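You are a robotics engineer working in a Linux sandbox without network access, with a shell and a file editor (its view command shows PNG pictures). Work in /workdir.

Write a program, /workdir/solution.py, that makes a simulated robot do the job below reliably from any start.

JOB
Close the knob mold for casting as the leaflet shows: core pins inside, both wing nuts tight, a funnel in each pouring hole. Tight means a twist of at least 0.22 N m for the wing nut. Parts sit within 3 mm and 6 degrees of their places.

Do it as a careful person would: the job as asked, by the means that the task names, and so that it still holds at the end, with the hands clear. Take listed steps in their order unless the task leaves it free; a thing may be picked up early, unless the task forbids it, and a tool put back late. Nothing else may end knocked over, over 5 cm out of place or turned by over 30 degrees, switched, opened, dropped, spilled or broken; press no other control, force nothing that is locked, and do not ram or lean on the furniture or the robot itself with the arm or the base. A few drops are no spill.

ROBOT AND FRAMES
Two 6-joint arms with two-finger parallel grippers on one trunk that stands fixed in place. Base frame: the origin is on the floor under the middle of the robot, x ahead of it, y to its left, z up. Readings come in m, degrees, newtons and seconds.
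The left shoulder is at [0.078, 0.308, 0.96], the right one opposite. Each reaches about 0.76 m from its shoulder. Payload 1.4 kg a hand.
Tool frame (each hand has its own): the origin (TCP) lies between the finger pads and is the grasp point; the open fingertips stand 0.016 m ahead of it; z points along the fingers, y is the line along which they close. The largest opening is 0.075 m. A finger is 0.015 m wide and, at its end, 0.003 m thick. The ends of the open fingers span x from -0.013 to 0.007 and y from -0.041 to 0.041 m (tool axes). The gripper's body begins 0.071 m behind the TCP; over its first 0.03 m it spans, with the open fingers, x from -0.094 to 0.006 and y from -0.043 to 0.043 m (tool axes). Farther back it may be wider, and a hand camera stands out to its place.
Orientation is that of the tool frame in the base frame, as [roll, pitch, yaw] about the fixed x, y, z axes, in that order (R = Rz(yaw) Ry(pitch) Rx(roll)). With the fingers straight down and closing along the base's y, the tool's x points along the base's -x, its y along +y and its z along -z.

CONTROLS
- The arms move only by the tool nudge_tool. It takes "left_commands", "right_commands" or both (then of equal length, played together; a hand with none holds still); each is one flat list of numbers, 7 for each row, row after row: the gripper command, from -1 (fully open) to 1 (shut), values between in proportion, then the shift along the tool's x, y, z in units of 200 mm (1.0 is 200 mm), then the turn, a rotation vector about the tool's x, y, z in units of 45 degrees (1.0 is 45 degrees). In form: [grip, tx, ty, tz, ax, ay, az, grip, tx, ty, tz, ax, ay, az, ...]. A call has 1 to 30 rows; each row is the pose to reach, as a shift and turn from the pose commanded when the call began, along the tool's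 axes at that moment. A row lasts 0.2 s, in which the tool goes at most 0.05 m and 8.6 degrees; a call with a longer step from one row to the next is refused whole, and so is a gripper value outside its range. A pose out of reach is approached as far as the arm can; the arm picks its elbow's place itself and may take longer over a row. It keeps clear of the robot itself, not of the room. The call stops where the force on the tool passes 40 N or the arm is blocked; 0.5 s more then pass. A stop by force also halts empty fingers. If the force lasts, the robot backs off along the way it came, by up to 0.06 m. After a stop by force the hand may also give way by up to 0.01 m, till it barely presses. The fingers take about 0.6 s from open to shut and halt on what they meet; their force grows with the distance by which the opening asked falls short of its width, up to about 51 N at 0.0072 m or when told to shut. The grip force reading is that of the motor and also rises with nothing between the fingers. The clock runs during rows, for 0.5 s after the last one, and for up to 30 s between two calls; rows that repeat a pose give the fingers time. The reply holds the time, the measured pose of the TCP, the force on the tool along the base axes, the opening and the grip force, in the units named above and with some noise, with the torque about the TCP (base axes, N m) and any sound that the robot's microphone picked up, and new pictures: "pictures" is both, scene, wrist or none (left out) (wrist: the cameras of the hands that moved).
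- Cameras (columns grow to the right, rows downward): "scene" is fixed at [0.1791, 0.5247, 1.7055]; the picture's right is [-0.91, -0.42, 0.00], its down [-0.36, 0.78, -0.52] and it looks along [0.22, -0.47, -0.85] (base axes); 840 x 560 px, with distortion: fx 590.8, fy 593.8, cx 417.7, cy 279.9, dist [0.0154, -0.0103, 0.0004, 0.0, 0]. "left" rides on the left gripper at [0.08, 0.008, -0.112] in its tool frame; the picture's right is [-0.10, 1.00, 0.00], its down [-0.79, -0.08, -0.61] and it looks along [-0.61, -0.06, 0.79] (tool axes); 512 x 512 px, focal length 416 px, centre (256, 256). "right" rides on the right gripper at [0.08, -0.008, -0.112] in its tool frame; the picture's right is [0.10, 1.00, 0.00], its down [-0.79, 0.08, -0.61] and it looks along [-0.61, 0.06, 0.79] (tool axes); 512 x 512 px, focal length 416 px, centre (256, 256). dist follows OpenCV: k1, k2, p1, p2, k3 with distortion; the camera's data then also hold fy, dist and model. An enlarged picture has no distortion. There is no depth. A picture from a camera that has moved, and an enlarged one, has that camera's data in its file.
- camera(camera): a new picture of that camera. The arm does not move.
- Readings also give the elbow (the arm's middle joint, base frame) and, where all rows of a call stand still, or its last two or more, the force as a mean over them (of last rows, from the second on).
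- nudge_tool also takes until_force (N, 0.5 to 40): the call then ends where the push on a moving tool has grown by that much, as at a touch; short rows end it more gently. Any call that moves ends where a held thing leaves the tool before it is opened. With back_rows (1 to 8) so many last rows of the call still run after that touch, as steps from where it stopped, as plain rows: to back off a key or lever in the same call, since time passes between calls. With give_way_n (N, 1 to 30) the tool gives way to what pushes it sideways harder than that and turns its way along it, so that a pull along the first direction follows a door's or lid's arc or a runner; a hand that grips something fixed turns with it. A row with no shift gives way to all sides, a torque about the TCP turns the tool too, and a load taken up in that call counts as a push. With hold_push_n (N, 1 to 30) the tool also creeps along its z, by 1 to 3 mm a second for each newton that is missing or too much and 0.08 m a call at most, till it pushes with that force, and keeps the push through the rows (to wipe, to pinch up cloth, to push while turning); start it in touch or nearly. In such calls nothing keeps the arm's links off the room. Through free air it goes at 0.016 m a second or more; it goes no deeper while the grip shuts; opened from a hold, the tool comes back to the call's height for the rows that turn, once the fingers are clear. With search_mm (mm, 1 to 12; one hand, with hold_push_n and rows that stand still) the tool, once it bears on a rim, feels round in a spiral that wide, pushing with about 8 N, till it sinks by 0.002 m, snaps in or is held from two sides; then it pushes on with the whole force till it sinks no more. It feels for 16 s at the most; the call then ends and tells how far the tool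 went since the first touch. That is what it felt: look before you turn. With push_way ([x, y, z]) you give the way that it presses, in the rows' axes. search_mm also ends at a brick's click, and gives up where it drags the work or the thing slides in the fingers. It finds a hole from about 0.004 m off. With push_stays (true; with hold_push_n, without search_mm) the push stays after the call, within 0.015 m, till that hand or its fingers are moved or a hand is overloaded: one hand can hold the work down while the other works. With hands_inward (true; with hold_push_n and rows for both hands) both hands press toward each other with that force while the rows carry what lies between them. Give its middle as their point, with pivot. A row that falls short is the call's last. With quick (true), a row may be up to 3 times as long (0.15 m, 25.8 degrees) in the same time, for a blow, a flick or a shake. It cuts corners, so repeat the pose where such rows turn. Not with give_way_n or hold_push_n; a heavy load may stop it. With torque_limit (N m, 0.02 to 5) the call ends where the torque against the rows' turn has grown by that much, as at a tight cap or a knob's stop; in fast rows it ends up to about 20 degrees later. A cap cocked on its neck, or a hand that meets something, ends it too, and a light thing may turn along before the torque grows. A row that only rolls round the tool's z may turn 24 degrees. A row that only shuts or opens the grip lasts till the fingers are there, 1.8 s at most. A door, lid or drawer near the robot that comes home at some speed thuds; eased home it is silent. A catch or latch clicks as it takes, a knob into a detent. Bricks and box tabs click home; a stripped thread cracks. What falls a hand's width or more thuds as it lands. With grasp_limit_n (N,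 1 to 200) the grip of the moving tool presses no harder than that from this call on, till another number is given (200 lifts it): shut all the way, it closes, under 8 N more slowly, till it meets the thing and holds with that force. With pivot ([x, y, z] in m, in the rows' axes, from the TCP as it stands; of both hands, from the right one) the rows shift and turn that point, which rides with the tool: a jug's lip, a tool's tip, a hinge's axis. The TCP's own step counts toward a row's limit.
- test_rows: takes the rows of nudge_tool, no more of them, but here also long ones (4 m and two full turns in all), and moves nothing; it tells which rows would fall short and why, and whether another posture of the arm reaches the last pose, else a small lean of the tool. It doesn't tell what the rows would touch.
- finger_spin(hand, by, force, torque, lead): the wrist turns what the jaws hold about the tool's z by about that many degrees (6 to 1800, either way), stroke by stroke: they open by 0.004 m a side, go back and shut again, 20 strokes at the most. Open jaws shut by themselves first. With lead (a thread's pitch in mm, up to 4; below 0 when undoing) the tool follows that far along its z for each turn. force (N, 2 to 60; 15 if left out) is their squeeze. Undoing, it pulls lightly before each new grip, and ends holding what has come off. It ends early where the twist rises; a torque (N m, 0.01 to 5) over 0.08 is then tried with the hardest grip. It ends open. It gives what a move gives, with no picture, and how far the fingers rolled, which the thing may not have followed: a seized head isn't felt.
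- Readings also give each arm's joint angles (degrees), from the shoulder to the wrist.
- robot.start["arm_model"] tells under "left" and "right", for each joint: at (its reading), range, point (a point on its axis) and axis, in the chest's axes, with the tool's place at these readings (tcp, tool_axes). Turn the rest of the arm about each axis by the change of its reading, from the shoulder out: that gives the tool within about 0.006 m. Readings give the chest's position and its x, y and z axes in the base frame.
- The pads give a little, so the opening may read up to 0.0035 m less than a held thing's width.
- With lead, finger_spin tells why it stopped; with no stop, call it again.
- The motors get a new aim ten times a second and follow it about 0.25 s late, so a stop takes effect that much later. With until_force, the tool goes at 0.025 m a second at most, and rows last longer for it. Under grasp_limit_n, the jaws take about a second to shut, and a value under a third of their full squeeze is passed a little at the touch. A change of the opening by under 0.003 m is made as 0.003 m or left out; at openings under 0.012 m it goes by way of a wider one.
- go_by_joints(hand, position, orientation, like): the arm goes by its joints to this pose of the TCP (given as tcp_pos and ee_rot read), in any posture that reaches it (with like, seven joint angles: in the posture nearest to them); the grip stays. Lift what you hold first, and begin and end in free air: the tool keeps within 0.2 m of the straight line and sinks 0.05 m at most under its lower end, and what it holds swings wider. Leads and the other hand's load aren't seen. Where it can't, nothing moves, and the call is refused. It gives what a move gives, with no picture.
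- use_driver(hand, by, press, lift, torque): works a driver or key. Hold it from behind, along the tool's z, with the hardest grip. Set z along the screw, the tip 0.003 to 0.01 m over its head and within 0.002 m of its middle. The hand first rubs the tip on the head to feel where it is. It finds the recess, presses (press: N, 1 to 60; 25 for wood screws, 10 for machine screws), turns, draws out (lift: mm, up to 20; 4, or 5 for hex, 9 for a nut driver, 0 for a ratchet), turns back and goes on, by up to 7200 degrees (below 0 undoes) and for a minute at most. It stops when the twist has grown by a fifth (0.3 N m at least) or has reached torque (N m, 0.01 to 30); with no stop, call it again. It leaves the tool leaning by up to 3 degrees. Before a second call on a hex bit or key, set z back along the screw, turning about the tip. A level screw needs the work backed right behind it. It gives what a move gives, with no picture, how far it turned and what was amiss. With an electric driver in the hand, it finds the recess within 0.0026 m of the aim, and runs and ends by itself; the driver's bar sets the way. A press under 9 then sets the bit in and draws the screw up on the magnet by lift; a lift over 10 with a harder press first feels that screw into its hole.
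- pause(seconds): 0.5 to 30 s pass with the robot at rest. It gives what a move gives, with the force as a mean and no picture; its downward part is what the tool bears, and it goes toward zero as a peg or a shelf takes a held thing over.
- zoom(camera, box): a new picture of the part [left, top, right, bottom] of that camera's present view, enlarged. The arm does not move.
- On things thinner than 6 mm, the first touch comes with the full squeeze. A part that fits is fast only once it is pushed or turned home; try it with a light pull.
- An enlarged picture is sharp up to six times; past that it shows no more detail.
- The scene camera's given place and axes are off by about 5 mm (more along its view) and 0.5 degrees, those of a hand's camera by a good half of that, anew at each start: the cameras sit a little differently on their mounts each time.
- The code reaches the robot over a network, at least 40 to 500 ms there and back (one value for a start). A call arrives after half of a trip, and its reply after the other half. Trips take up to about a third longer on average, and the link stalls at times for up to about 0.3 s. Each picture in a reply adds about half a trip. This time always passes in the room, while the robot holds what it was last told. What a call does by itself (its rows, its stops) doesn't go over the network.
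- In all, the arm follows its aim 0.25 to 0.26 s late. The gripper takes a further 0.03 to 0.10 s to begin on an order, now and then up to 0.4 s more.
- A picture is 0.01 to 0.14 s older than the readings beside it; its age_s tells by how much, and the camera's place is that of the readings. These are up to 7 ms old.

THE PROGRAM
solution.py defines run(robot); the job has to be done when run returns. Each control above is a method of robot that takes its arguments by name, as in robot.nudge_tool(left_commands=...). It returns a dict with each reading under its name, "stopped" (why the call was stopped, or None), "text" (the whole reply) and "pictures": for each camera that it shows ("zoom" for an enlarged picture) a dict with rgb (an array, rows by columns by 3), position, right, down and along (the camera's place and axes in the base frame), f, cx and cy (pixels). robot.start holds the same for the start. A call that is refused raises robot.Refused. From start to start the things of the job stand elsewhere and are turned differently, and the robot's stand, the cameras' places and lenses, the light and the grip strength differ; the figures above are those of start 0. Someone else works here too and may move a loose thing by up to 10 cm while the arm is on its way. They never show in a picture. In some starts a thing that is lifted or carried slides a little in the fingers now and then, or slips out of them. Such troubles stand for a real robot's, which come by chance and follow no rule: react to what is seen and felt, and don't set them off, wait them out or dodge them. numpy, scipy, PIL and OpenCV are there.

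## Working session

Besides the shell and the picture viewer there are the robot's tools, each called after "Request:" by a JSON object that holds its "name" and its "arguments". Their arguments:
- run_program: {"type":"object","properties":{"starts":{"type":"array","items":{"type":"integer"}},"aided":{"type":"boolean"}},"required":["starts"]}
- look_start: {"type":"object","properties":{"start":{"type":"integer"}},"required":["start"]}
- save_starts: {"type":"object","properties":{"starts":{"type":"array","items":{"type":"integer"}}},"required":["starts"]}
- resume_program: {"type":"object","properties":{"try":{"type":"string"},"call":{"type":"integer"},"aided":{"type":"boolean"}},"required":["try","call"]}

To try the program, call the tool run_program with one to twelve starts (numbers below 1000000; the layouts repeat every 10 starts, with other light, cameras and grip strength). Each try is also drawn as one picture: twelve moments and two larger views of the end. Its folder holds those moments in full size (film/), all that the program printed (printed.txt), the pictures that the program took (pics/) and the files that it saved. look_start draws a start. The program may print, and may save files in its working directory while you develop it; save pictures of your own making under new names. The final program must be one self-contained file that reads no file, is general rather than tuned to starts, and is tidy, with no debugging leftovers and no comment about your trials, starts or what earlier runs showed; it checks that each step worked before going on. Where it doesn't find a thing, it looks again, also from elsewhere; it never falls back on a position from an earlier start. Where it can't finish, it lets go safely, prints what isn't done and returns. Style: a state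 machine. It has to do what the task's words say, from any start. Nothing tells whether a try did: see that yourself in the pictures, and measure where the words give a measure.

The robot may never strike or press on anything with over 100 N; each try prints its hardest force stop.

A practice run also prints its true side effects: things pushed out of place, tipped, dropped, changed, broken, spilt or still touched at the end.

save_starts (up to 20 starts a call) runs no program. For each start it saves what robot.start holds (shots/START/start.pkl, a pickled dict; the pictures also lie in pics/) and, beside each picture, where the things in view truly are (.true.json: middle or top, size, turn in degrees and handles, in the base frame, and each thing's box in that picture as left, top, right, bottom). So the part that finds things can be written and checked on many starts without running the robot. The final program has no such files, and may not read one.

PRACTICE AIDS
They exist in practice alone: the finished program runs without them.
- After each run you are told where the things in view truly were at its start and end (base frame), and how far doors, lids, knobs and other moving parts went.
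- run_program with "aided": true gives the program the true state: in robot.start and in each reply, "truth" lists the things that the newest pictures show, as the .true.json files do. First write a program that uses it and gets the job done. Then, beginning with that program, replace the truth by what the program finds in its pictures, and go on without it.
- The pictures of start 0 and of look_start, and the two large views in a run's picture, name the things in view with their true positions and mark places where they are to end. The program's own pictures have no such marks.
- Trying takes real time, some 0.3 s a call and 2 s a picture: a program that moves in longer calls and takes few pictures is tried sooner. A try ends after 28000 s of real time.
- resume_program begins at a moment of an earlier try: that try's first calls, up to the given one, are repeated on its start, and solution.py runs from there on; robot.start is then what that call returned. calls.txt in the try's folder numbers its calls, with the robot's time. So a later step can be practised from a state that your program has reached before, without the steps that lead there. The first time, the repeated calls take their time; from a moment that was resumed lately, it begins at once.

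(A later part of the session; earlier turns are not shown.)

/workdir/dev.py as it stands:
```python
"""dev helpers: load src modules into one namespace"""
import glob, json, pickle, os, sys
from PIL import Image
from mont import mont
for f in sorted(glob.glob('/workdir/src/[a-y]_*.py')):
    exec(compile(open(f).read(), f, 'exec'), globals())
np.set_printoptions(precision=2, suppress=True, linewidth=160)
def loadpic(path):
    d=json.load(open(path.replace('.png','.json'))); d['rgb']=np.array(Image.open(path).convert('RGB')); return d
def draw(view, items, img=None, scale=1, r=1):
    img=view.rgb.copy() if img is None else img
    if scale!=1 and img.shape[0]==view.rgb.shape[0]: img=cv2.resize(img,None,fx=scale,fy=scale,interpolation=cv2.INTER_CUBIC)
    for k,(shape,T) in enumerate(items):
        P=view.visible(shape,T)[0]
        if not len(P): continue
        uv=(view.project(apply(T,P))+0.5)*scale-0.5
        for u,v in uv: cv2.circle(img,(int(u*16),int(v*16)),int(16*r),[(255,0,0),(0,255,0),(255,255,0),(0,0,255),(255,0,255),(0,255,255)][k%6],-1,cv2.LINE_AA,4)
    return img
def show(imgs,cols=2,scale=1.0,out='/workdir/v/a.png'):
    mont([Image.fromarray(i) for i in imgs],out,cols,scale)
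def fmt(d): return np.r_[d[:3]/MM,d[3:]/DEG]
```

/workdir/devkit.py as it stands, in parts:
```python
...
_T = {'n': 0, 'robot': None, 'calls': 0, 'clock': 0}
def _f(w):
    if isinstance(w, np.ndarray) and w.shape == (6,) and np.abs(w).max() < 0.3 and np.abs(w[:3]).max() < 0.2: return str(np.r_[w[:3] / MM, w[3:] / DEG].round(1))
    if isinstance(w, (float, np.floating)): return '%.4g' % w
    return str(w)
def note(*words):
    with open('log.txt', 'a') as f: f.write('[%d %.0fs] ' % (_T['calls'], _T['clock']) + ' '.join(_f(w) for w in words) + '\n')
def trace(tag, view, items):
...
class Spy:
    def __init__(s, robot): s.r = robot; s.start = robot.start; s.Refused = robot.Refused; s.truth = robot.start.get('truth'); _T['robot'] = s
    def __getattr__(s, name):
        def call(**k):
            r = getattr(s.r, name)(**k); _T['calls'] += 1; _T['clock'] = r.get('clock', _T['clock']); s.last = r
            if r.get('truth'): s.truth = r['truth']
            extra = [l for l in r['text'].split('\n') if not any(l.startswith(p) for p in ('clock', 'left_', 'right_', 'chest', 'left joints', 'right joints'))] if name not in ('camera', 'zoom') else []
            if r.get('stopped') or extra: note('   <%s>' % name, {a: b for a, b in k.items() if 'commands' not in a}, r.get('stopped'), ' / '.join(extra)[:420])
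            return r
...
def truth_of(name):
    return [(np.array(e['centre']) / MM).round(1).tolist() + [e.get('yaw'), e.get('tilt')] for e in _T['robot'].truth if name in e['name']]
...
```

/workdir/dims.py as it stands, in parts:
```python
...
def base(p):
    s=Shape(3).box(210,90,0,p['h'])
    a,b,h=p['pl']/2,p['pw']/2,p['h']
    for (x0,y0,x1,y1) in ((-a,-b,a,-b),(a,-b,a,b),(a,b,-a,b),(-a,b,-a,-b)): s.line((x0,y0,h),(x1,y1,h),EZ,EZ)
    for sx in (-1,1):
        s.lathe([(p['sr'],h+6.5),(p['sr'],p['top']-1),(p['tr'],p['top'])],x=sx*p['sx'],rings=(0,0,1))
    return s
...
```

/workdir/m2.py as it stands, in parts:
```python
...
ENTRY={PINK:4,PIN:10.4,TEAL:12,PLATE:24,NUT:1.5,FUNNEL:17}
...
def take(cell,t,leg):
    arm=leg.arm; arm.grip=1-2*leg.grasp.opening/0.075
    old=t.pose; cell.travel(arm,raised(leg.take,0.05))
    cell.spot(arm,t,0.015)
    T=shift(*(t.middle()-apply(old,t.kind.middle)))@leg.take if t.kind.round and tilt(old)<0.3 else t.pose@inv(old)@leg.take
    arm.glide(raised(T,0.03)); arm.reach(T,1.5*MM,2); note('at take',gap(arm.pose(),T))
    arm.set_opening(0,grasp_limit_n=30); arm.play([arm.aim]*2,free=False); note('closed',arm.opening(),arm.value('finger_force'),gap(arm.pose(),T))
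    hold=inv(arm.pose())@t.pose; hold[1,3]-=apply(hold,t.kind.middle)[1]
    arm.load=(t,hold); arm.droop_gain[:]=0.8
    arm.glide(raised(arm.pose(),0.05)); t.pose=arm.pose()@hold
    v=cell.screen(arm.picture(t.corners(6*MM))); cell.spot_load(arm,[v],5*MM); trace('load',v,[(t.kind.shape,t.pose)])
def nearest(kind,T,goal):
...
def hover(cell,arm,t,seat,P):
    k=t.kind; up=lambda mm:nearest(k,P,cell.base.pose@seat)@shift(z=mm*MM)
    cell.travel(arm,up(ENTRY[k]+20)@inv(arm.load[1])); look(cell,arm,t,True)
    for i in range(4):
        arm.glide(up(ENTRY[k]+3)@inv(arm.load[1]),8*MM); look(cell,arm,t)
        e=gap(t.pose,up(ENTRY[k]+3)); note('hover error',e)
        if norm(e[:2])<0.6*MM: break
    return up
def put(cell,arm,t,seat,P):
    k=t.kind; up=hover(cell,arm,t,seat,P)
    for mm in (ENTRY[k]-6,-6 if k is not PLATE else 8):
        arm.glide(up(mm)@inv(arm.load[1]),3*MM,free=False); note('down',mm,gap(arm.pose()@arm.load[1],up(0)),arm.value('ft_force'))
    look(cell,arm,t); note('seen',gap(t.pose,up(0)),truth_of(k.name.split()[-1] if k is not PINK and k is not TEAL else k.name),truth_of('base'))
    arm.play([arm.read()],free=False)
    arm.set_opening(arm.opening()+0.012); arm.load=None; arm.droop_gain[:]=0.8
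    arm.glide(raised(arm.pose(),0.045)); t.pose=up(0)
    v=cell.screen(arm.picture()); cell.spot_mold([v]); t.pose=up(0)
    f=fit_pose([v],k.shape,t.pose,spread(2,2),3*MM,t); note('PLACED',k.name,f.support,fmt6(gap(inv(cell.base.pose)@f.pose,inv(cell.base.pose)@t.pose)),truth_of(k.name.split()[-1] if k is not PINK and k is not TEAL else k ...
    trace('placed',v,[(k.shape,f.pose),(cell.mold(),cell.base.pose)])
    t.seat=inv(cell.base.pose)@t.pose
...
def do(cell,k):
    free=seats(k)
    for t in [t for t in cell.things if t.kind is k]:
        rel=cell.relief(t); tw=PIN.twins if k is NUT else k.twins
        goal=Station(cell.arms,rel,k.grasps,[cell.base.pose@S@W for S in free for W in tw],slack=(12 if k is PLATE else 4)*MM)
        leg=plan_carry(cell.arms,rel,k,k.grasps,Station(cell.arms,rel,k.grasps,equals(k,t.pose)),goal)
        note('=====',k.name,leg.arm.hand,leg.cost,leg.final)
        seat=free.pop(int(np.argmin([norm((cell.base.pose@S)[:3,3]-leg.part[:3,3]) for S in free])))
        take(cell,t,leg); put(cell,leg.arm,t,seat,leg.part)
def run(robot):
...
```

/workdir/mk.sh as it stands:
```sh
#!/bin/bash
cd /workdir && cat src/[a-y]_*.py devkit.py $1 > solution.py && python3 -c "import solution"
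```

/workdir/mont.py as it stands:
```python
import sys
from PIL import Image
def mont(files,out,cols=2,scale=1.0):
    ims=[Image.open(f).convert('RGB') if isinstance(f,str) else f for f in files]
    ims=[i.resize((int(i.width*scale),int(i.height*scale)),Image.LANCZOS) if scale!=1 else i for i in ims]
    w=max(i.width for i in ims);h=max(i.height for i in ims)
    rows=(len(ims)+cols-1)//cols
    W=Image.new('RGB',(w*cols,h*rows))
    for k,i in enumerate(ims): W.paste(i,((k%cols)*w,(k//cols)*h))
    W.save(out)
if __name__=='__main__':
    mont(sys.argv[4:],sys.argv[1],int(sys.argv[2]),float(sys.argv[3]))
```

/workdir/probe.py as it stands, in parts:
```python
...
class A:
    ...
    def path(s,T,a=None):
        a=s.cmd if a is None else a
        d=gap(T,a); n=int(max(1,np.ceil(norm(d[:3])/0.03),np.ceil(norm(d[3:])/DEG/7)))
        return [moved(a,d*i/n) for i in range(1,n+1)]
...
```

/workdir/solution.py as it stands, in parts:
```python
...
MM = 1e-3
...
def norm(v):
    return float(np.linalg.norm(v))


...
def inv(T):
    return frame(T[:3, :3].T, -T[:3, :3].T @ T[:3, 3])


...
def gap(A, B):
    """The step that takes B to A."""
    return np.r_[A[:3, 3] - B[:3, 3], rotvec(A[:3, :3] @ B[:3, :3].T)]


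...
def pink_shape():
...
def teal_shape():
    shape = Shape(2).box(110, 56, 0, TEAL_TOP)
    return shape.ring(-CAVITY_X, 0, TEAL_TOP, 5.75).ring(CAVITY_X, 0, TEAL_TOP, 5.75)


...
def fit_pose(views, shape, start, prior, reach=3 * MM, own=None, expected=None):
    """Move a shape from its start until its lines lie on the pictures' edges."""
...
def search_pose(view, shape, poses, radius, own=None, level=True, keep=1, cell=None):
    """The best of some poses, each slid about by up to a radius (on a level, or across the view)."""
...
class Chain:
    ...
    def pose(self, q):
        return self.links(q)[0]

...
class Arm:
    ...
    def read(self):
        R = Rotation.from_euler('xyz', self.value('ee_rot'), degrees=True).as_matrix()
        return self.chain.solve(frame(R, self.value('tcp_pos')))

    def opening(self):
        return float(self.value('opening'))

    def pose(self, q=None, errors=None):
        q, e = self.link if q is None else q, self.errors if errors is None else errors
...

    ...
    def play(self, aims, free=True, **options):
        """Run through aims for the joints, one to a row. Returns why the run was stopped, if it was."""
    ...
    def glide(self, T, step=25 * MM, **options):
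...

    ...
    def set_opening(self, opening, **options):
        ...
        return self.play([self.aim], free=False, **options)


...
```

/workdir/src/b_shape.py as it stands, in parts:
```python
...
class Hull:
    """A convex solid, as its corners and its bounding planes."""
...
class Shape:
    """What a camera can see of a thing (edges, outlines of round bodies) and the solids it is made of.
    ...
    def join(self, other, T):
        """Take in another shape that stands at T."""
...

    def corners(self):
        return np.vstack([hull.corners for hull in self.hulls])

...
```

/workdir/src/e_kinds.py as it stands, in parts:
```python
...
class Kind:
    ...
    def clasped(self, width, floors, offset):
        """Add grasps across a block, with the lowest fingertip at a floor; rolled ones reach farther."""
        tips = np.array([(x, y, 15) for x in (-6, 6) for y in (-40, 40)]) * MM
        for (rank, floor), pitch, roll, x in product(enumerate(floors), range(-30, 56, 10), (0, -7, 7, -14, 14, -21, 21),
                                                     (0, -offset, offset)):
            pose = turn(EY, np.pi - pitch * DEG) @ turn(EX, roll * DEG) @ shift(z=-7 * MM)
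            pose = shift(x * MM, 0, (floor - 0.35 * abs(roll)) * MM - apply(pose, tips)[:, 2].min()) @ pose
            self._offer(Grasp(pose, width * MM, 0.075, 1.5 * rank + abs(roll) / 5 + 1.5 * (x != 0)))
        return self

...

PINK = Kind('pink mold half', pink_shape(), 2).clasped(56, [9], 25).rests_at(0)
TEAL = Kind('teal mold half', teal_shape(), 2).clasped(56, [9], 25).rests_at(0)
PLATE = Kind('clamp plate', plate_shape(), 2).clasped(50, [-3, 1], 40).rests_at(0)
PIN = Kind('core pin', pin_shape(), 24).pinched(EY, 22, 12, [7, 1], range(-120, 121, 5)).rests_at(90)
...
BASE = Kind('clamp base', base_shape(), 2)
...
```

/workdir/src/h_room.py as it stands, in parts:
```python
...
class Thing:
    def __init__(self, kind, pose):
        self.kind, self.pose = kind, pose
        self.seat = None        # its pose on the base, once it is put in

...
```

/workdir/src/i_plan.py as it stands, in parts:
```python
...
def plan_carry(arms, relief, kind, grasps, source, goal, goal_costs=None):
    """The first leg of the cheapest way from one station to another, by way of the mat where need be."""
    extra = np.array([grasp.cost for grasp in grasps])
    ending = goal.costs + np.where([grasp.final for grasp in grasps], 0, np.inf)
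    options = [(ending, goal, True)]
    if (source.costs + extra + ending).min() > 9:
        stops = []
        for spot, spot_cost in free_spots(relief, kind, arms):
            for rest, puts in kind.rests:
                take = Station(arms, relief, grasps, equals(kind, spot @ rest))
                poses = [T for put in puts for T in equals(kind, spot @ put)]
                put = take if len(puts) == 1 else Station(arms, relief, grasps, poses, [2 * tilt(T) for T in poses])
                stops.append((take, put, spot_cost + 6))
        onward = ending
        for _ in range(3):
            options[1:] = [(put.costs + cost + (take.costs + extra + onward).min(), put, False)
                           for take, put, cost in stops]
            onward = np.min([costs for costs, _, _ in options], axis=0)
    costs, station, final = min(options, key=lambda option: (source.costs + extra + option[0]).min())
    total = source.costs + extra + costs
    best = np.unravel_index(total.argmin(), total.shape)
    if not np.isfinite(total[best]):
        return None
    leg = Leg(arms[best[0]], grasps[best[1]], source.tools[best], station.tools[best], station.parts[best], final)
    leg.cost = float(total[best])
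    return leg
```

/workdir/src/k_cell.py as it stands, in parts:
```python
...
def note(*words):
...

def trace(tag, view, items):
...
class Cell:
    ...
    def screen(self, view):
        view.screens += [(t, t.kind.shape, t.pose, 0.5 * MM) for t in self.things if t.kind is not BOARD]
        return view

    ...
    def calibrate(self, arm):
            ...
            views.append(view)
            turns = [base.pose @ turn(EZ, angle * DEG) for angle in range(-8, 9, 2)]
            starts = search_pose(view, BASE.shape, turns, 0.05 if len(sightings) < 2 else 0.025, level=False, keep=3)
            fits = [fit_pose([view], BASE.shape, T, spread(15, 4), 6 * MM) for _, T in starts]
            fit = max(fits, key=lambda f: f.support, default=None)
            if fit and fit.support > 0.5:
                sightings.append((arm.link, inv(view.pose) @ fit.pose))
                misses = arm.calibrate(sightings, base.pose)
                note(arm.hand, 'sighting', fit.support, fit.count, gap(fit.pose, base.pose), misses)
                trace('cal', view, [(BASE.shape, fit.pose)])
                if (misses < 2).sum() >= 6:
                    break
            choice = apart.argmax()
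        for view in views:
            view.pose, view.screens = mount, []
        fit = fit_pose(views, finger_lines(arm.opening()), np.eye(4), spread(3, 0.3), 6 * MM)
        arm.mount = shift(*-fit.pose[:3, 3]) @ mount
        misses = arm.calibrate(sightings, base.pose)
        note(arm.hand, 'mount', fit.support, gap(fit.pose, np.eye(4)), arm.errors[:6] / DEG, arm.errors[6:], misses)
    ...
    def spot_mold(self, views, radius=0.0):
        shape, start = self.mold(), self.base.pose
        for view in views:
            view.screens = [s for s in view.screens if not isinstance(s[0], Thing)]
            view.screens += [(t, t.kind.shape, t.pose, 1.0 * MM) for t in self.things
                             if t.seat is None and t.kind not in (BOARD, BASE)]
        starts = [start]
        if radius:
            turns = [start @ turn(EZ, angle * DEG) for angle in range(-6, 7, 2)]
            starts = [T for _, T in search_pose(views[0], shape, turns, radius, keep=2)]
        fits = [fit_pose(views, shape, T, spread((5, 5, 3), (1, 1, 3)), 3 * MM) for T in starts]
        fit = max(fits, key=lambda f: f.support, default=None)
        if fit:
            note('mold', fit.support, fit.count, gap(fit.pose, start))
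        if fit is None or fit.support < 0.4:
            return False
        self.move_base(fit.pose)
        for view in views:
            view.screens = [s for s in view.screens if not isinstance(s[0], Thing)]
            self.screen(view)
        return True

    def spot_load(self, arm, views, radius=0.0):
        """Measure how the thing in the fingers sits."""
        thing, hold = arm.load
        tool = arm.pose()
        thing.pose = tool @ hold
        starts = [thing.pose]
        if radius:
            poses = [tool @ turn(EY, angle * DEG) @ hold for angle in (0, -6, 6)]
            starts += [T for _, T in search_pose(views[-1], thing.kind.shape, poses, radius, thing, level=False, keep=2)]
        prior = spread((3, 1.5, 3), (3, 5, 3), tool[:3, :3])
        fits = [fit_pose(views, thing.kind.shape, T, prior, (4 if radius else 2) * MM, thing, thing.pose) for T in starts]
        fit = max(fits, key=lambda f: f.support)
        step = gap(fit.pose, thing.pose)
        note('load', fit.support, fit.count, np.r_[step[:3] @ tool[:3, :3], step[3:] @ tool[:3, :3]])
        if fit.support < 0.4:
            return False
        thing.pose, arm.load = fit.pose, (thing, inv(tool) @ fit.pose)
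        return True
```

```bash
cd /workdir
python3 - <<'E'
s=open('src/b_shape.py').read()
s=s.replace('''    def corners(self):''','''    def squeezed(self, factor):
        """A copy that is narrower along y."""
        other = Shape()
        other.edges = self.edges * np.r_[1, factor, np.ones(11)]
        other.cones = [(F, size * (1, factor, 1, 1, 1, 1), *rest) for F, size, *rest in self.cones]
        other.hulls = [Hull(hull.corners * (1, factor, 1)) for hull in self.hulls]
        return other

    def corners(self):''')
open('src/b_shape.py','w').write(s)
s=open('src/h_room.py').read()
s=s.replace("        self.kind, self.pose = kind, pose\n","        self.kind, self.pose, self.shape = kind, pose, kind.shape\n")
open('src/h_room.py','w').write(s)
s=open('src/k_cell.py').read()
s=s.replace("(t, t.kind.shape, t.pose, 0.5 * MM)","(t, t.shape, t.pose, 0.5 * MM)").replace("(t, t.kind.shape, t.pose, 1.0 * MM)","(t, t.shape, t.pose, 1.0 * MM)")
s=s.replace("search_pose(views[-1], thing.kind.shape,","search_pose(views[-1], thing.shape,").replace("fit_pose(views, thing.kind.shape, T, prior","fit_pose(views, thing.shape, T, prior")
s=s.replace("""        thing.pose = tool @ hold
        starts""","""        thing.pose = tool @ hold
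        if thing.kind in (PINK, TEAL):
            thing.shape = thing.kind.shape.squeezed(min(1.0, (arm.opening() + 0.2 * MM) / (56 * MM)))
        starts""")
s=s.replace("note('load', fit.support, fit.count,","(norm(step[:3]) > MM or fit.support < 0.8) and note('load', fit.support, fit.count,")
s=s.replace("            note('mold', fit.support,","            fit.support < 0.85 and note('mold', fit.support,")
s=s.replace("                note(arm.hand, 'sighting', fit.support, fit.count, gap(fit.pose, base.pose), misses)\n                trace('cal', view, [(BASE.shape, fit.pose)])\n","")
open('src/k_cell.py','w').write(s)
s=open('src/e_kinds.py').read()
s=s.replace("pink_shape(), 2).clasped(56, [9], 25)","pink_shape(), 2).clasped(56, [7], 25)").replace("teal_shape(), 2).clasped(56, [9], 25)","teal_shape(), 2).clasped(56, [6], 25)").replace("clasped(50, [-3, 1], 40)","clasped(50, [-4, 1], 40)")
s=s.replace("(floor - 0.35 * abs(roll)) * MM","(floor - min(0.35 * abs(roll), 4.5)) * MM")
open('src/e_kinds.py','w').write(s)
s=open('src/i_plan.py').read()
s=s.replace("    leg.cost = float(total[best])\n","    leg.cost = float(total[best])\n    leg.start = source.parts[best]\n")
open('src/i_plan.py','w').write(s)
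s=open('m2.py').read()
s=s.replace("    old=t.pose; cell.travel","    t.pose=leg.start; old=t.pose; cell.travel").replace("arm.set_opening(0,grasp_limit_n=30); arm.play([arm.aim]*2,free=False);","arm.set_opening(0);")
s=s.replace("; note('at take',gap(arm.pose(),T))","").replace("[(t.kind.shape,t.pose)","[(t.shape,t.pose)").replace("arm.load=None;","arm.load=None; t.shape=k.shape;")
s=s.replace(",truth_of('base'))",")").replace("        e=gap(t.pose,up(ENTRY[k]+3)); note('hover error',e)","        e=gap(t.pose,up(ENTRY[k]+3)); note('hover',e,'read',rd[:3]/MM)").replace("        arm.glide(up(ENTRY[k]+3)@inv(arm.load[1]),8*MM); look","        TT=up(ENTRY[k]+3)@inv(arm.load[1]); arm.glide(TT,8*MM); rd=gap(arm.pose(),TT); look")
s=s.replace("        take(cell,t,leg); put","        take(cell,t,leg); put")
open('m2.py','w').write(s)
s=open('devkit.py').read()
s=s.replace("            if r.get('truth'): s.truth = r['truth']\n","""            if r.get('truth'): s.truth = r['truth']
            record(name, k, r)
""")
s=s.replace("' / '.join(extra)[:420]","' / '.join(extra)[:300]").replace("r.get('stopped'), ' / '","' / '")
s=s.replace("s.truth = robot.start.get('truth'); _T['robot'] = s","s.truth = robot.start.get('truth'); _T['robot'] = s; record('start', {}, robot.start)")
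s+='''def record(name, k, r):
    if _T.get('replay'): return
    r = dict(r); r['pictures'] = {c: {**p, 'rgb': cv2.imencode('.png', np.ascontiguousarray(p['rgb']), [cv2.IMWRITE_PNG_COMPRESSION, 1])[1]} for c, p in (r.get('pictures') or {}).items()}
    with open('tape.pkl', 'ab') as f: pickle.dump((name, k, r), f)
'''
s=s.replace("return '%.4g' % w","return '%.3g' % w").replace("+ ' '.join(_f(w) for w in words) + ","+ ' '.join(' '.join(_f(w) for w in words).split()).replace('[ ', '[') + ")
open('devkit.py','w').write(s)
E
cat > replay.py <<'E'
"""python3 replay.py runs/NNN_startS [lastcall]: run the present solution.py on the recorded replies; output in /workdir/rp/..."""
import sys,os,pickle,shutil,cv2,runpy
def tape(run):
    with open(f'{run}/tape.pkl','rb') as f:
        while True:
            try: name,k,r=pickle.load(f)
            except EOFError: return
            for p in r['pictures'].values(): p['rgb']=cv2.imdecode(p['rgb'],-1)
            yield name,k,r
class End(BaseException): pass
class Robot:
    class Refused(Exception): pass
    def __init__(s,run,last): s.t=tape(run); s.start=next(s.t)[2]; s.n=0; s.last=last
    def __getattr__(s,name):
        def call(**k):
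            s.n+=1; e=next(s.t,None)
            if e is None or s.n>s.last: raise End('end')
            if e[0]!=name and {e[0],name}!={'zoom','camera'}: raise End(f'diverged at {s.n}: {e[0]} vs {name}')
            r=e[2]
            if e[0]!=name: p=list(r['pictures'].values())[0]; r['pictures']={'zoom':p,k['camera']:p}
            return r
        return call
if __name__=='__main__':
    run=os.path.abspath(sys.argv[1]); out='/workdir/rp/'+os.path.basename(run)
    shutil.rmtree(out,ignore_errors=True); os.makedirs(out); os.chdir(out)
    g=runpy.run_path('/workdir/solution.py'); g['_T']['replay']=True
    try: g['run'](Robot(run,int(sys.argv[2]) if len(sys.argv)>2 else 1e9))
    except End as e: print(e)
E
./mk.sh m2.py
```

```text
(no output)
```

Request:
{"name": "run_program", "arguments": {"starts": [17], "aided": true}}

```text
start 17: the program ran to its end; ended at 258 s after 167 calls; force stops 0; side effects: none; picture: runs/012_start17/film.png
truly, at the start (base frame, m): pink mold half middle [0.245, 0.315, 0.765], turned 51.0 degrees; teal mold half middle [0.507, 0.372, 0.765], turned -13.0 degrees; clamp plate middle [0.485, -0.105, 0.766], turned -90.0 degrees; core pin middle [0.417, 0.311, 0.766], turned -25.0 degrees; small funnel middle [0.387, -0.221, 0.773], turned -106.0 degrees; core pin middle [0.242, 0.13, 0.766], turned -57.0 degrees; small funnel middle [0.216, 0.028, 0.762], turned 160.0 degrees; wing nut middle [0.304, -0.131, 0.759], turned -162.0 degrees; wing nut middle [0.271, 0.084, 0.759], turned -11.0 degrees; clamp base middle [0.375, 0.085, 0.795], turned -90.0 degrees; mold project board middle [0.385, 0.085, 0.755], turned -90.0 degrees; mold leaflet middle [0.691, -0.016, 0.873], turned -82.0 degrees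; green t-shirt middle [0.565, -0.424, 0.775], its own corners (two of the hem, then the upper outer ends) [[0.522, -0.424, 0.745], [0.565, -0.44, 0.745], [0.614, -0.504, 0.745], [0.554, -0.318, 0.747]], the middle of its top edge [0.615, -0.399, 0.745], 20% lying open
truly, at the end (base frame, m): pink mold half middle [0.376, 0.087, 0.783], turned -90.0 degrees; teal mold half middle [0.379, 0.083, 0.815], turned -90.0 degrees; clamp plate middle [0.381, 0.081, 0.843], turned -91.0 degrees; small funnel middle [0.387, -0.221, 0.773], turned -106.0 degrees; core pin middle [0.379, 0.051, 0.797], turned 175.0 degrees; small funnel middle [0.216, 0.028, 0.762], turned 160.0 degrees; wing nut middle [0.306, -0.131, 0.759], turned -162.0 degrees; wing nut middle [0.274, 0.083, 0.759], turned -11.0 degrees; clamp base middle [0.375, 0.085, 0.795], turned -90.0 degrees; mold project board middle [0.385, 0.085, 0.755], turned -90.0 degrees; mold leaflet middle [0.691, -0.016, 0.873], turned -82.0 degrees; purple t-shirt middle [0.575, 0.594, 0.775], its own corners (two of the hem, then the upper outer ends) [[0.618, 0.594, 0.745], [0.575, 0.61, 0.745], [0.526, 0.674, 0.745], [0.586, 0.488, 0.747]], the middle of its top edge [0.525, 0.569, 0.745], 20% lying open; shirt basket middle [0.57, 0.59, 0.765], turned -90.0 degrees
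```

```bash
cd /workdir && cut -c1-190 runs/012_start17/log.txt
```

```text
[16 48s] right mount 0.976 [1.7 -2.9 0. -0.2 0.6 -0.1] [-0.26 0.87 -0.17 -1.89 1.39 0.79] [-11. 0.9 1.8 -0. 0. -0. ] [0.54 0.7 0.7 1.62 0.73 0.47]
[32 96s] left mount 0.969 [-2.1 2.2 3.8 0.1 0.5 0.1] [0.31 0.32 0.56 4.63 1.76 -2.93] [19.6 -2.8 -4.5 0.2 -0.1 0.2] [2.32 1. 1.01 0.94 0.42 1.04 0.17]
[32 96s] SAVED cal
[32 96s] ===== pink mold half left 0 True
[34 104s] spot pink mold half 0.963 472 [-4.9 1.4 -1.7 0.2 0.7 0.1]
[37 108s] closed 0.0531 54.6 [-1.3 -0.5 -0.2 -0.4 0.1 -0.4]
[39 110s] load 0.908 428 [1.4 0. 0. -0.4 0.1 0.4]
[42 119s] load 0.947 432 [-0.6 -0. 4.2 0.1 -2.2 -0.1]
[44 121s] hover [1.3 0.4 -2.7 0.2 0.3 -0.1] read [-0.1 0.11 -2.26]
[46 122s] hover [-0.1 -0.7 -4.3 0.6 -0.1 -0.2] read [-0.02 -0.75 -2.69]
[48 124s] hover [-2.2 -0. -0.8 -0.7 0.2 -0.1] read [-1.24 1.11 -1.28]
[50 125s] mold 0.694 124 [0.1 1.3 2.5 1. 0.2 0.2]
[50 125s] hover [0.7 -2.5 -1.2 -1.2 -0.5 -0.5] read [0.72 -1.51 1.28]
[51 127s] down -2 [0.2 -0.8 -1.6 -0.2 -0.2 -0.1] [-3.1 3.2 0.5]
[52 128s] down -6 [0.4 -0.3 -2.4 -0.2 -0.2 0. ] [0.1 -1.7 3. ]
[53 128s] mold 0.66 97 [0.3 1.5 -0.9 0.4 -0.3 -1. ]
[53 128s] seen [0.2 -1.7 -1.6 -0.6 0.1 1.1] [[376.0, 87.0, 785.0, -90.0, 1]]
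[57 131s] PLACED pink mold half 0.961 [-2.7 0.6 1.2 -0.2 2.4 0. ] [[375.0, 87.0, 783.0, -90.0, 3]]
[57 131s] SAVED pink
[57 131s] ===== core pin left 0.7 True
[59 137s] spot core pin 0.572 145 [-3.8 2.2 -1.2 -0.2 -0.3 0.1]
[63 141s] closed 0.0106 53.5 [-1.4 1. -0.6 -0.3 0.1 0. ]
[65 142s] load 0.888 65 [-1.4 -0.3 3.9 0.6 1.5 -0. ]
[68 148s] mold 0.782 701 [1.7 2. 0.4 1.8 -0.2 -0.4]
[71 150s] mold 0.811 683 [-1.2 -0.2 -0. 0.6 0.2 0.2]
[71 150s] hover [0.7 1.8 0.6 -0.4 -0.3 -0.5] read [-0.5 0.96 0.67]
[74 152s] mold 0.823 681 [-0.6 -0.5 0.7 0.1 -0.1 -0.1]
[74 152s] hover [0.6 0.8 -0.2 -0.1 0.1 -0.3] read [0.01 0.17 0.44]
[77 154s] mold 0.797 678 [-0.9 0.3 -0.2 -0. 0.3 0. ]
[77 154s] hover [0.3 -0.1 0. 0.3 -0. -0. ] read [-0.21 0.2 -0.04]
[78 156s] down 4.4 [0.7 -0.7 9.2 -0. -0. -0.1] [0.9 -2. 5.7]
[79 158s] down -6 [0.1 0.1 -1. -0.1 -0.2 0.1] [-2. -1.1 8.4]
[81 158s] mold 0.784 645 [0.3 0.2 -2.4 -0.2 0.1 0. ]
[81 158s] seen [-0.1 0.4 2.1 0.4 -0.4 0.1] [[375.0, 87.0, 783.0, -90.0, 3], [375.0, 111.0, 792.0, -90.0, 2], [242.0, 130.0, 766.0, -57.0, 0]]
[85 162s] mold 0.837 624 [0.6 -0.1 2.2 0.1 -0.3 -0.2]
[85 162s] PLACED core pin 0.929 [0.7 -0.1 -0.2 -0.1 0.9 0. ] [[375.0, 87.0, 783.0, -90.0, 3], [375.0, 111.0, 793.0, -90.0, 3], [242.0, 130.0, 766.0, -57.0, 0]]
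[85 162s] ===== core pin left 0.704 True
[87 165s] spot core pin 0.85 146 [-0.8 -3.3 -0.1 -0.1 0.1 -0. ]
[91 169s] closed 0.0104 53.7 [0.9 0.5 1.3 0.2 -0.3 0.2]
[93 170s] load 0.718 67 [0.5 -0. 1.5 -0.6 0.6 0. ]
[96 174s] mold 0.765 717 [0.3 -1.2 -1. -1.6 1.2 0.3]
[99 176s] mold 0.766 669 [1.2 1.7 -0.1 1.2 -1.1 0.1]
[99 176s] load 0.782 61 [0.2 0.1 -0.5 -0.2 -0.3 0. ]
[99 176s] hover [-1.8 0.2 0.3 -1.4 1.1 0.3] read [-1.21 0.97 -0.82]
[102 178s] mold 0.781 634 [-1.3 -1.2 1.2 0.2 -0.1 -0.2]
[102 178s] load 0.763 61 [-0.1 -0. 0.1 0.1 -0. -0. ]
[102 178s] hover [-0.4 2.8 -1.6 0.2 0.6 0.1] read [-1.56 1.39 -0.33]
[105 180s] mold 0.774 666 [1.5 1.4 0.8 -0. -0.1 0.3]
[105 180s] load 0.785 59 [-0.4 -0.1 1.1 0.2 0.9 -0. ]
[105 180s] hover [-0.7 -2.8 -2.1 0.7 0.1 -0.2] read [0.86 -0.91 -0.14]
[108 182s] mold 0.728 642 [-0.1 -0.9 -0.4 -0.7 0.2 -0.4]
[108 182s] load 0.756 59 [0. -0. 0. 0.1 0. -0. ]
[108 182s] hover [-1. 1.5 -1.1 0.8 -0. -0.1] read [-1.11 0.95 -1.18]
[109 184s] down 4.4 [-2.6 2. 8.3 0.5 0.6 0. ] [-0.6 -0.6 4.4]
[110 185s] down -6 [-2.7 2.4 6.9 0.5 0.6 0. ] [-2.5 -0.5 9.8]
[112 185s] mold 0.807 647 [-0.6 0.5 -3.5 0.8 -0.1 0.1]
[112 185s] load 0.756 59 [0. -0. 0. 0.1 0. -0. ]
[112 185s] seen [-2.1 2.1 10.7 -0.2 0.7 0. ] [[376.0, 87.0, 783.0, -90.0, 3], [375.0, 111.0, 792.0, -91.0, 3], [374.0, 66.0, 800.0, -91.0, 1]]
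[116 189s] mold 0.83 575 [-0.4 0.1 4. 0.2 -0.4 -0.2]
[116 189s] PLACED core pin 0.596 [0.3 -1.5 -0.1 -0.2 0.7 0. ] [[376.0, 87.0, 783.0, -90.0, 3], [375.0, 111.0, 793.0, -91.0, 3], [377.0, 52.0, 797.0, 15.0, 92]]
[116 189s] SAVED core
[116 189s] ===== teal mold half left 0.00372 True
[118 195s] spot teal mold half 0.981 268 [-1.7 2. -6.1 0.5 0.3 -0.4]
[121 199s] closed 0.0531 54.0 [0.3 0.3 -0. 0.1 -0.1 -0.1]
[125 207s] mold 0.849 158 [1.4 0.4 -2.4 -0.6 0.1 -0. ]
[127 209s] hover [0.9 -0.3 3.4 0.4 0.5 -0.1] read [0.13 -0.35 1.93]
[129 210s] hover [0.9 -0.2 -1. 0. 0.4 -0.1] read [0.81 -0.9 0.4 ]
[131 211s] hover [-0.6 1.6 0.5 -1. 0.5 -0.3] read [-0.9 0.4 -0.96]
[133 213s] mold 0.728 122 [-0.9 -0.2 -0.9 -0.3 0.1 -0. ]
[133 213s] hover [-0.1 0.8 2. 0.4 0.1 -0.3] read [-0.81 0.78 1.04]
[134 215s] down 6 [2.6 -2. 13.4 -0.3 -0.6 0.2] [0.7 -1.9 7.2]
[135 217s] down -6 [4.1 -2.8 11.6 -0.8 -0.9 0.1] [-0.8 -1.2 10.9]
[136 217s] seen [4.5 -3.4 9.7 0.6 -2.1 1.1] [[379.0, 83.0, 816.0, -89.0, 3]]
[140 220s] mold 0.709 239 [-0. -0.5 -0.1 0.5 0.6 -0.2]
[140 220s] PLACED teal mold half 0.4 [0.1 1.7 -0.7 -1.4 0.3 -0.4] [[379.0, 83.0, 815.0, -90.0, 1]]
[140 220s] SAVED teal
[140 220s] ===== clamp plate right 0.688 True
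[144 234s] spot clamp plate 0.995 182 [-1.6 -3.3 -4.2 -0.7 -0.2 0.3]
[148 239s] closed 0.0493 53.6 [-0. -0.4 -1.4 0.2 0.1 -0.1]
[150 240s] load 0.953 171 [-1.6 0.1 -0.3 0.2 -0.2 0.1]
[152 244s] mold 0 0 [-3.4 -0.3 0. -0.1 0.1 -4. ]
[154 246s] mold 0.667 50 [2.1 0.7 0.3 -0.1 -0. 1.1]
[154 246s] hover [-4.7 -2.9 -2.9 -0.2 0.7 -1.1] read [-2.5 -1.64 -2.75]
[156 247s] mold 0 0 [0. 0. 0. 0. 0. 0.]
[156 247s] hover [0.9 -1.3 1.5 -0.1 -0.2 -0.1] read [0.89 -1.32 1.43]
[158 249s] mold 0.545 33 [0.5 -0. 0. 0. 0. -0.9]
[158 249s] hover [-0.6 0.4 1.7 -0. 0.1 0.9] read [-0.1 0.35 1.75]
[160 250s] mold 0.594 32 [1. -0. 0.1 0. 0. -0.1]
[160 250s] hover [-1.3 -2.2 -3.1 -0.5 0.4 0.1] read [-0.2 -2.28 -2.81]
[161 252s] down 18 [-0.4 -2. 23.1 -0.1 -0.2 -0. ] [1.8 2.4 0.3]
[162 254s] down 8 [-1. -2.3 20.8 -0.1 -0. -0. ] [2.9 3.5 8.7]
[163 254s] mold 0.677 31 [-0.9 -0. -0.1 -0. -0. 1.2]
[163 254s] seen [-0.1 -2.6 21.1 -0.9 -0. -1.2] [[379.0, 81.0, 844.0, -91.0, 1]]
[167 258s] mold 0.54 215 [-1.1 -0.4 0.7 0.5 0.5 -0.9]
[167 258s] PLACED clamp plate 0.388 [-0.2 -1.3 -0. 0.1 0.7 0.1] [[381.0, 81.0, 843.0, -91.0, 20]]
[167 258s] SAVED clamp
```

```bash
cd /workdir && cat fitdims.py | head -30; cd runs/012_start17; python3 ../../mont.py ../../v/a.png 3 0.9 t0042* t0057* t0085* t0127* t0152* t0158*
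```

```text
from dev import *
from scipy.spatial import cKDTree
def fitdims(fn,p,obs,prior,reaches=(8,6,5,4,3,3,2.5,2.5),pw=1.0,shared=False):
    """obs: list of [view, T, T0, arg]"""
    keys=list(p); p0=dict(p)
    for reach in reaches:
        n=len(keys); N=n+6*(1 if shared else len(obs)); A=np.zeros((N,N)); b=np.zeros(N)
        cache={}
        for j,(v,T,T0,arg) in enumerate(obs):
            if arg not in cache: cache[arg]=(fn(p,arg),[fn({**p,k:p[k]+1e-4},arg) for k in keys])
            sh,sh2=cache[arg]; jj=0 if shared else j
            miss,J,w,st=edge_terms(v,sh,T,reach); P,t,_=v.visible(sh,T); px,nn=v.normals(apply(T,P),t@T[:3,:3].T)
            Jf=np.zeros((len(miss),N)); Jf[:,n+6*jj:n+6*jj+6]=J
            for i,s2 in enumerate(sh2):
                P2=v.visible(s2,T)[0]; d,ix=cKDTree(P2).query(P); ok=d<1e-6
                Jf[ok,i]=((v.project(apply(T,P2[ix]))-px)*nn).sum(1)[ok]/1e-4
            w=w*trust(miss,st,reach); A+=Jf.T@(Jf*w[:,None]); b+=Jf.T@(w*miss)
            if not shared or j==0:
                sl=slice(n+6*jj,n+6*jj+6); A[sl,sl]+=prior; b[sl]+=prior@gap(T0,T)
        A[:n,:n]+=np.eye(n)*pw; b[:n]+=0.3*pw*np.array([p0[k]-p[k] for k in keys])
        x=np.linalg.solve(A,b)
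        for i,k in enumerate(keys): p[k]+=x[i]
        for j,o in enumerate(obs): jj=0 if shared else j; o[1]=moved(o[1],x[n+6*jj:n+6*jj+6])
    return p
```

View /workdir/v/a.png

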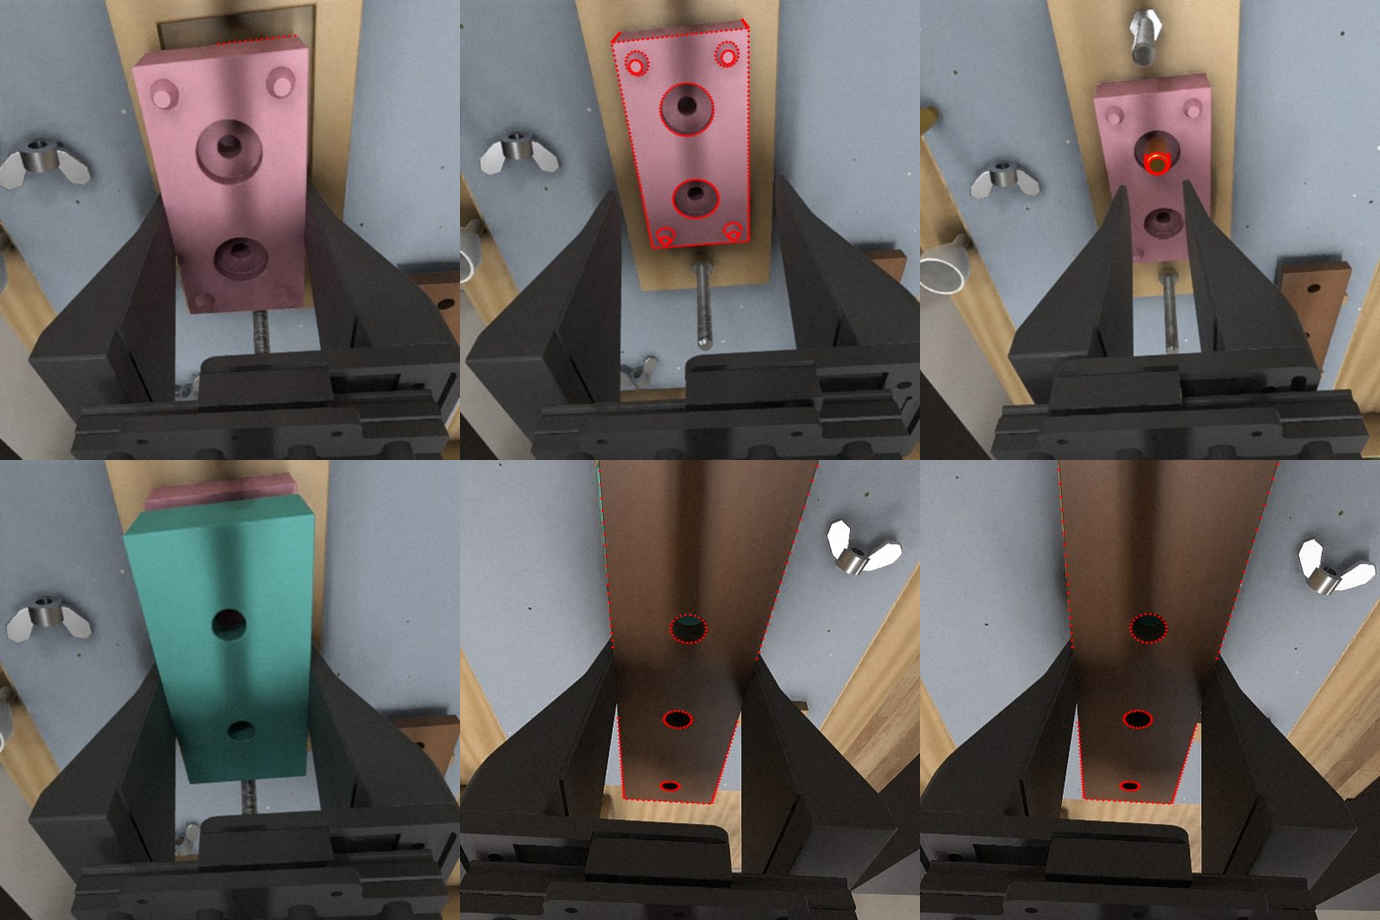

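```bash
cd /workdir && ls && wc -l src/*.py devkit.py m2.py dev.py
```

```text
dev.py
devkit.py
dims.py
fitdims.py
lay.py
layouts.pkl
m1.py
m2.py
main.py
mk.sh
mont.py
pics
plot.py
pnp.pkl
pnp.py
probe.py
replay.py
runs
shots
solution.py
src
start0
t.py
tplan.py
v
   92 src/a_geo.py
  150 src/b_shape.py
  130 src/c_parts.py
  200 src/d_view.py
   70 src/e_kinds.py
   69 src/f_kin.py
  157 src/g_arm.py
   78 src/h_room.py
  104 src/i_plan.py
  191 src/k_cell.py
   50 devkit.py
   76 m2.py
   21 dev.py
 1388 total
```

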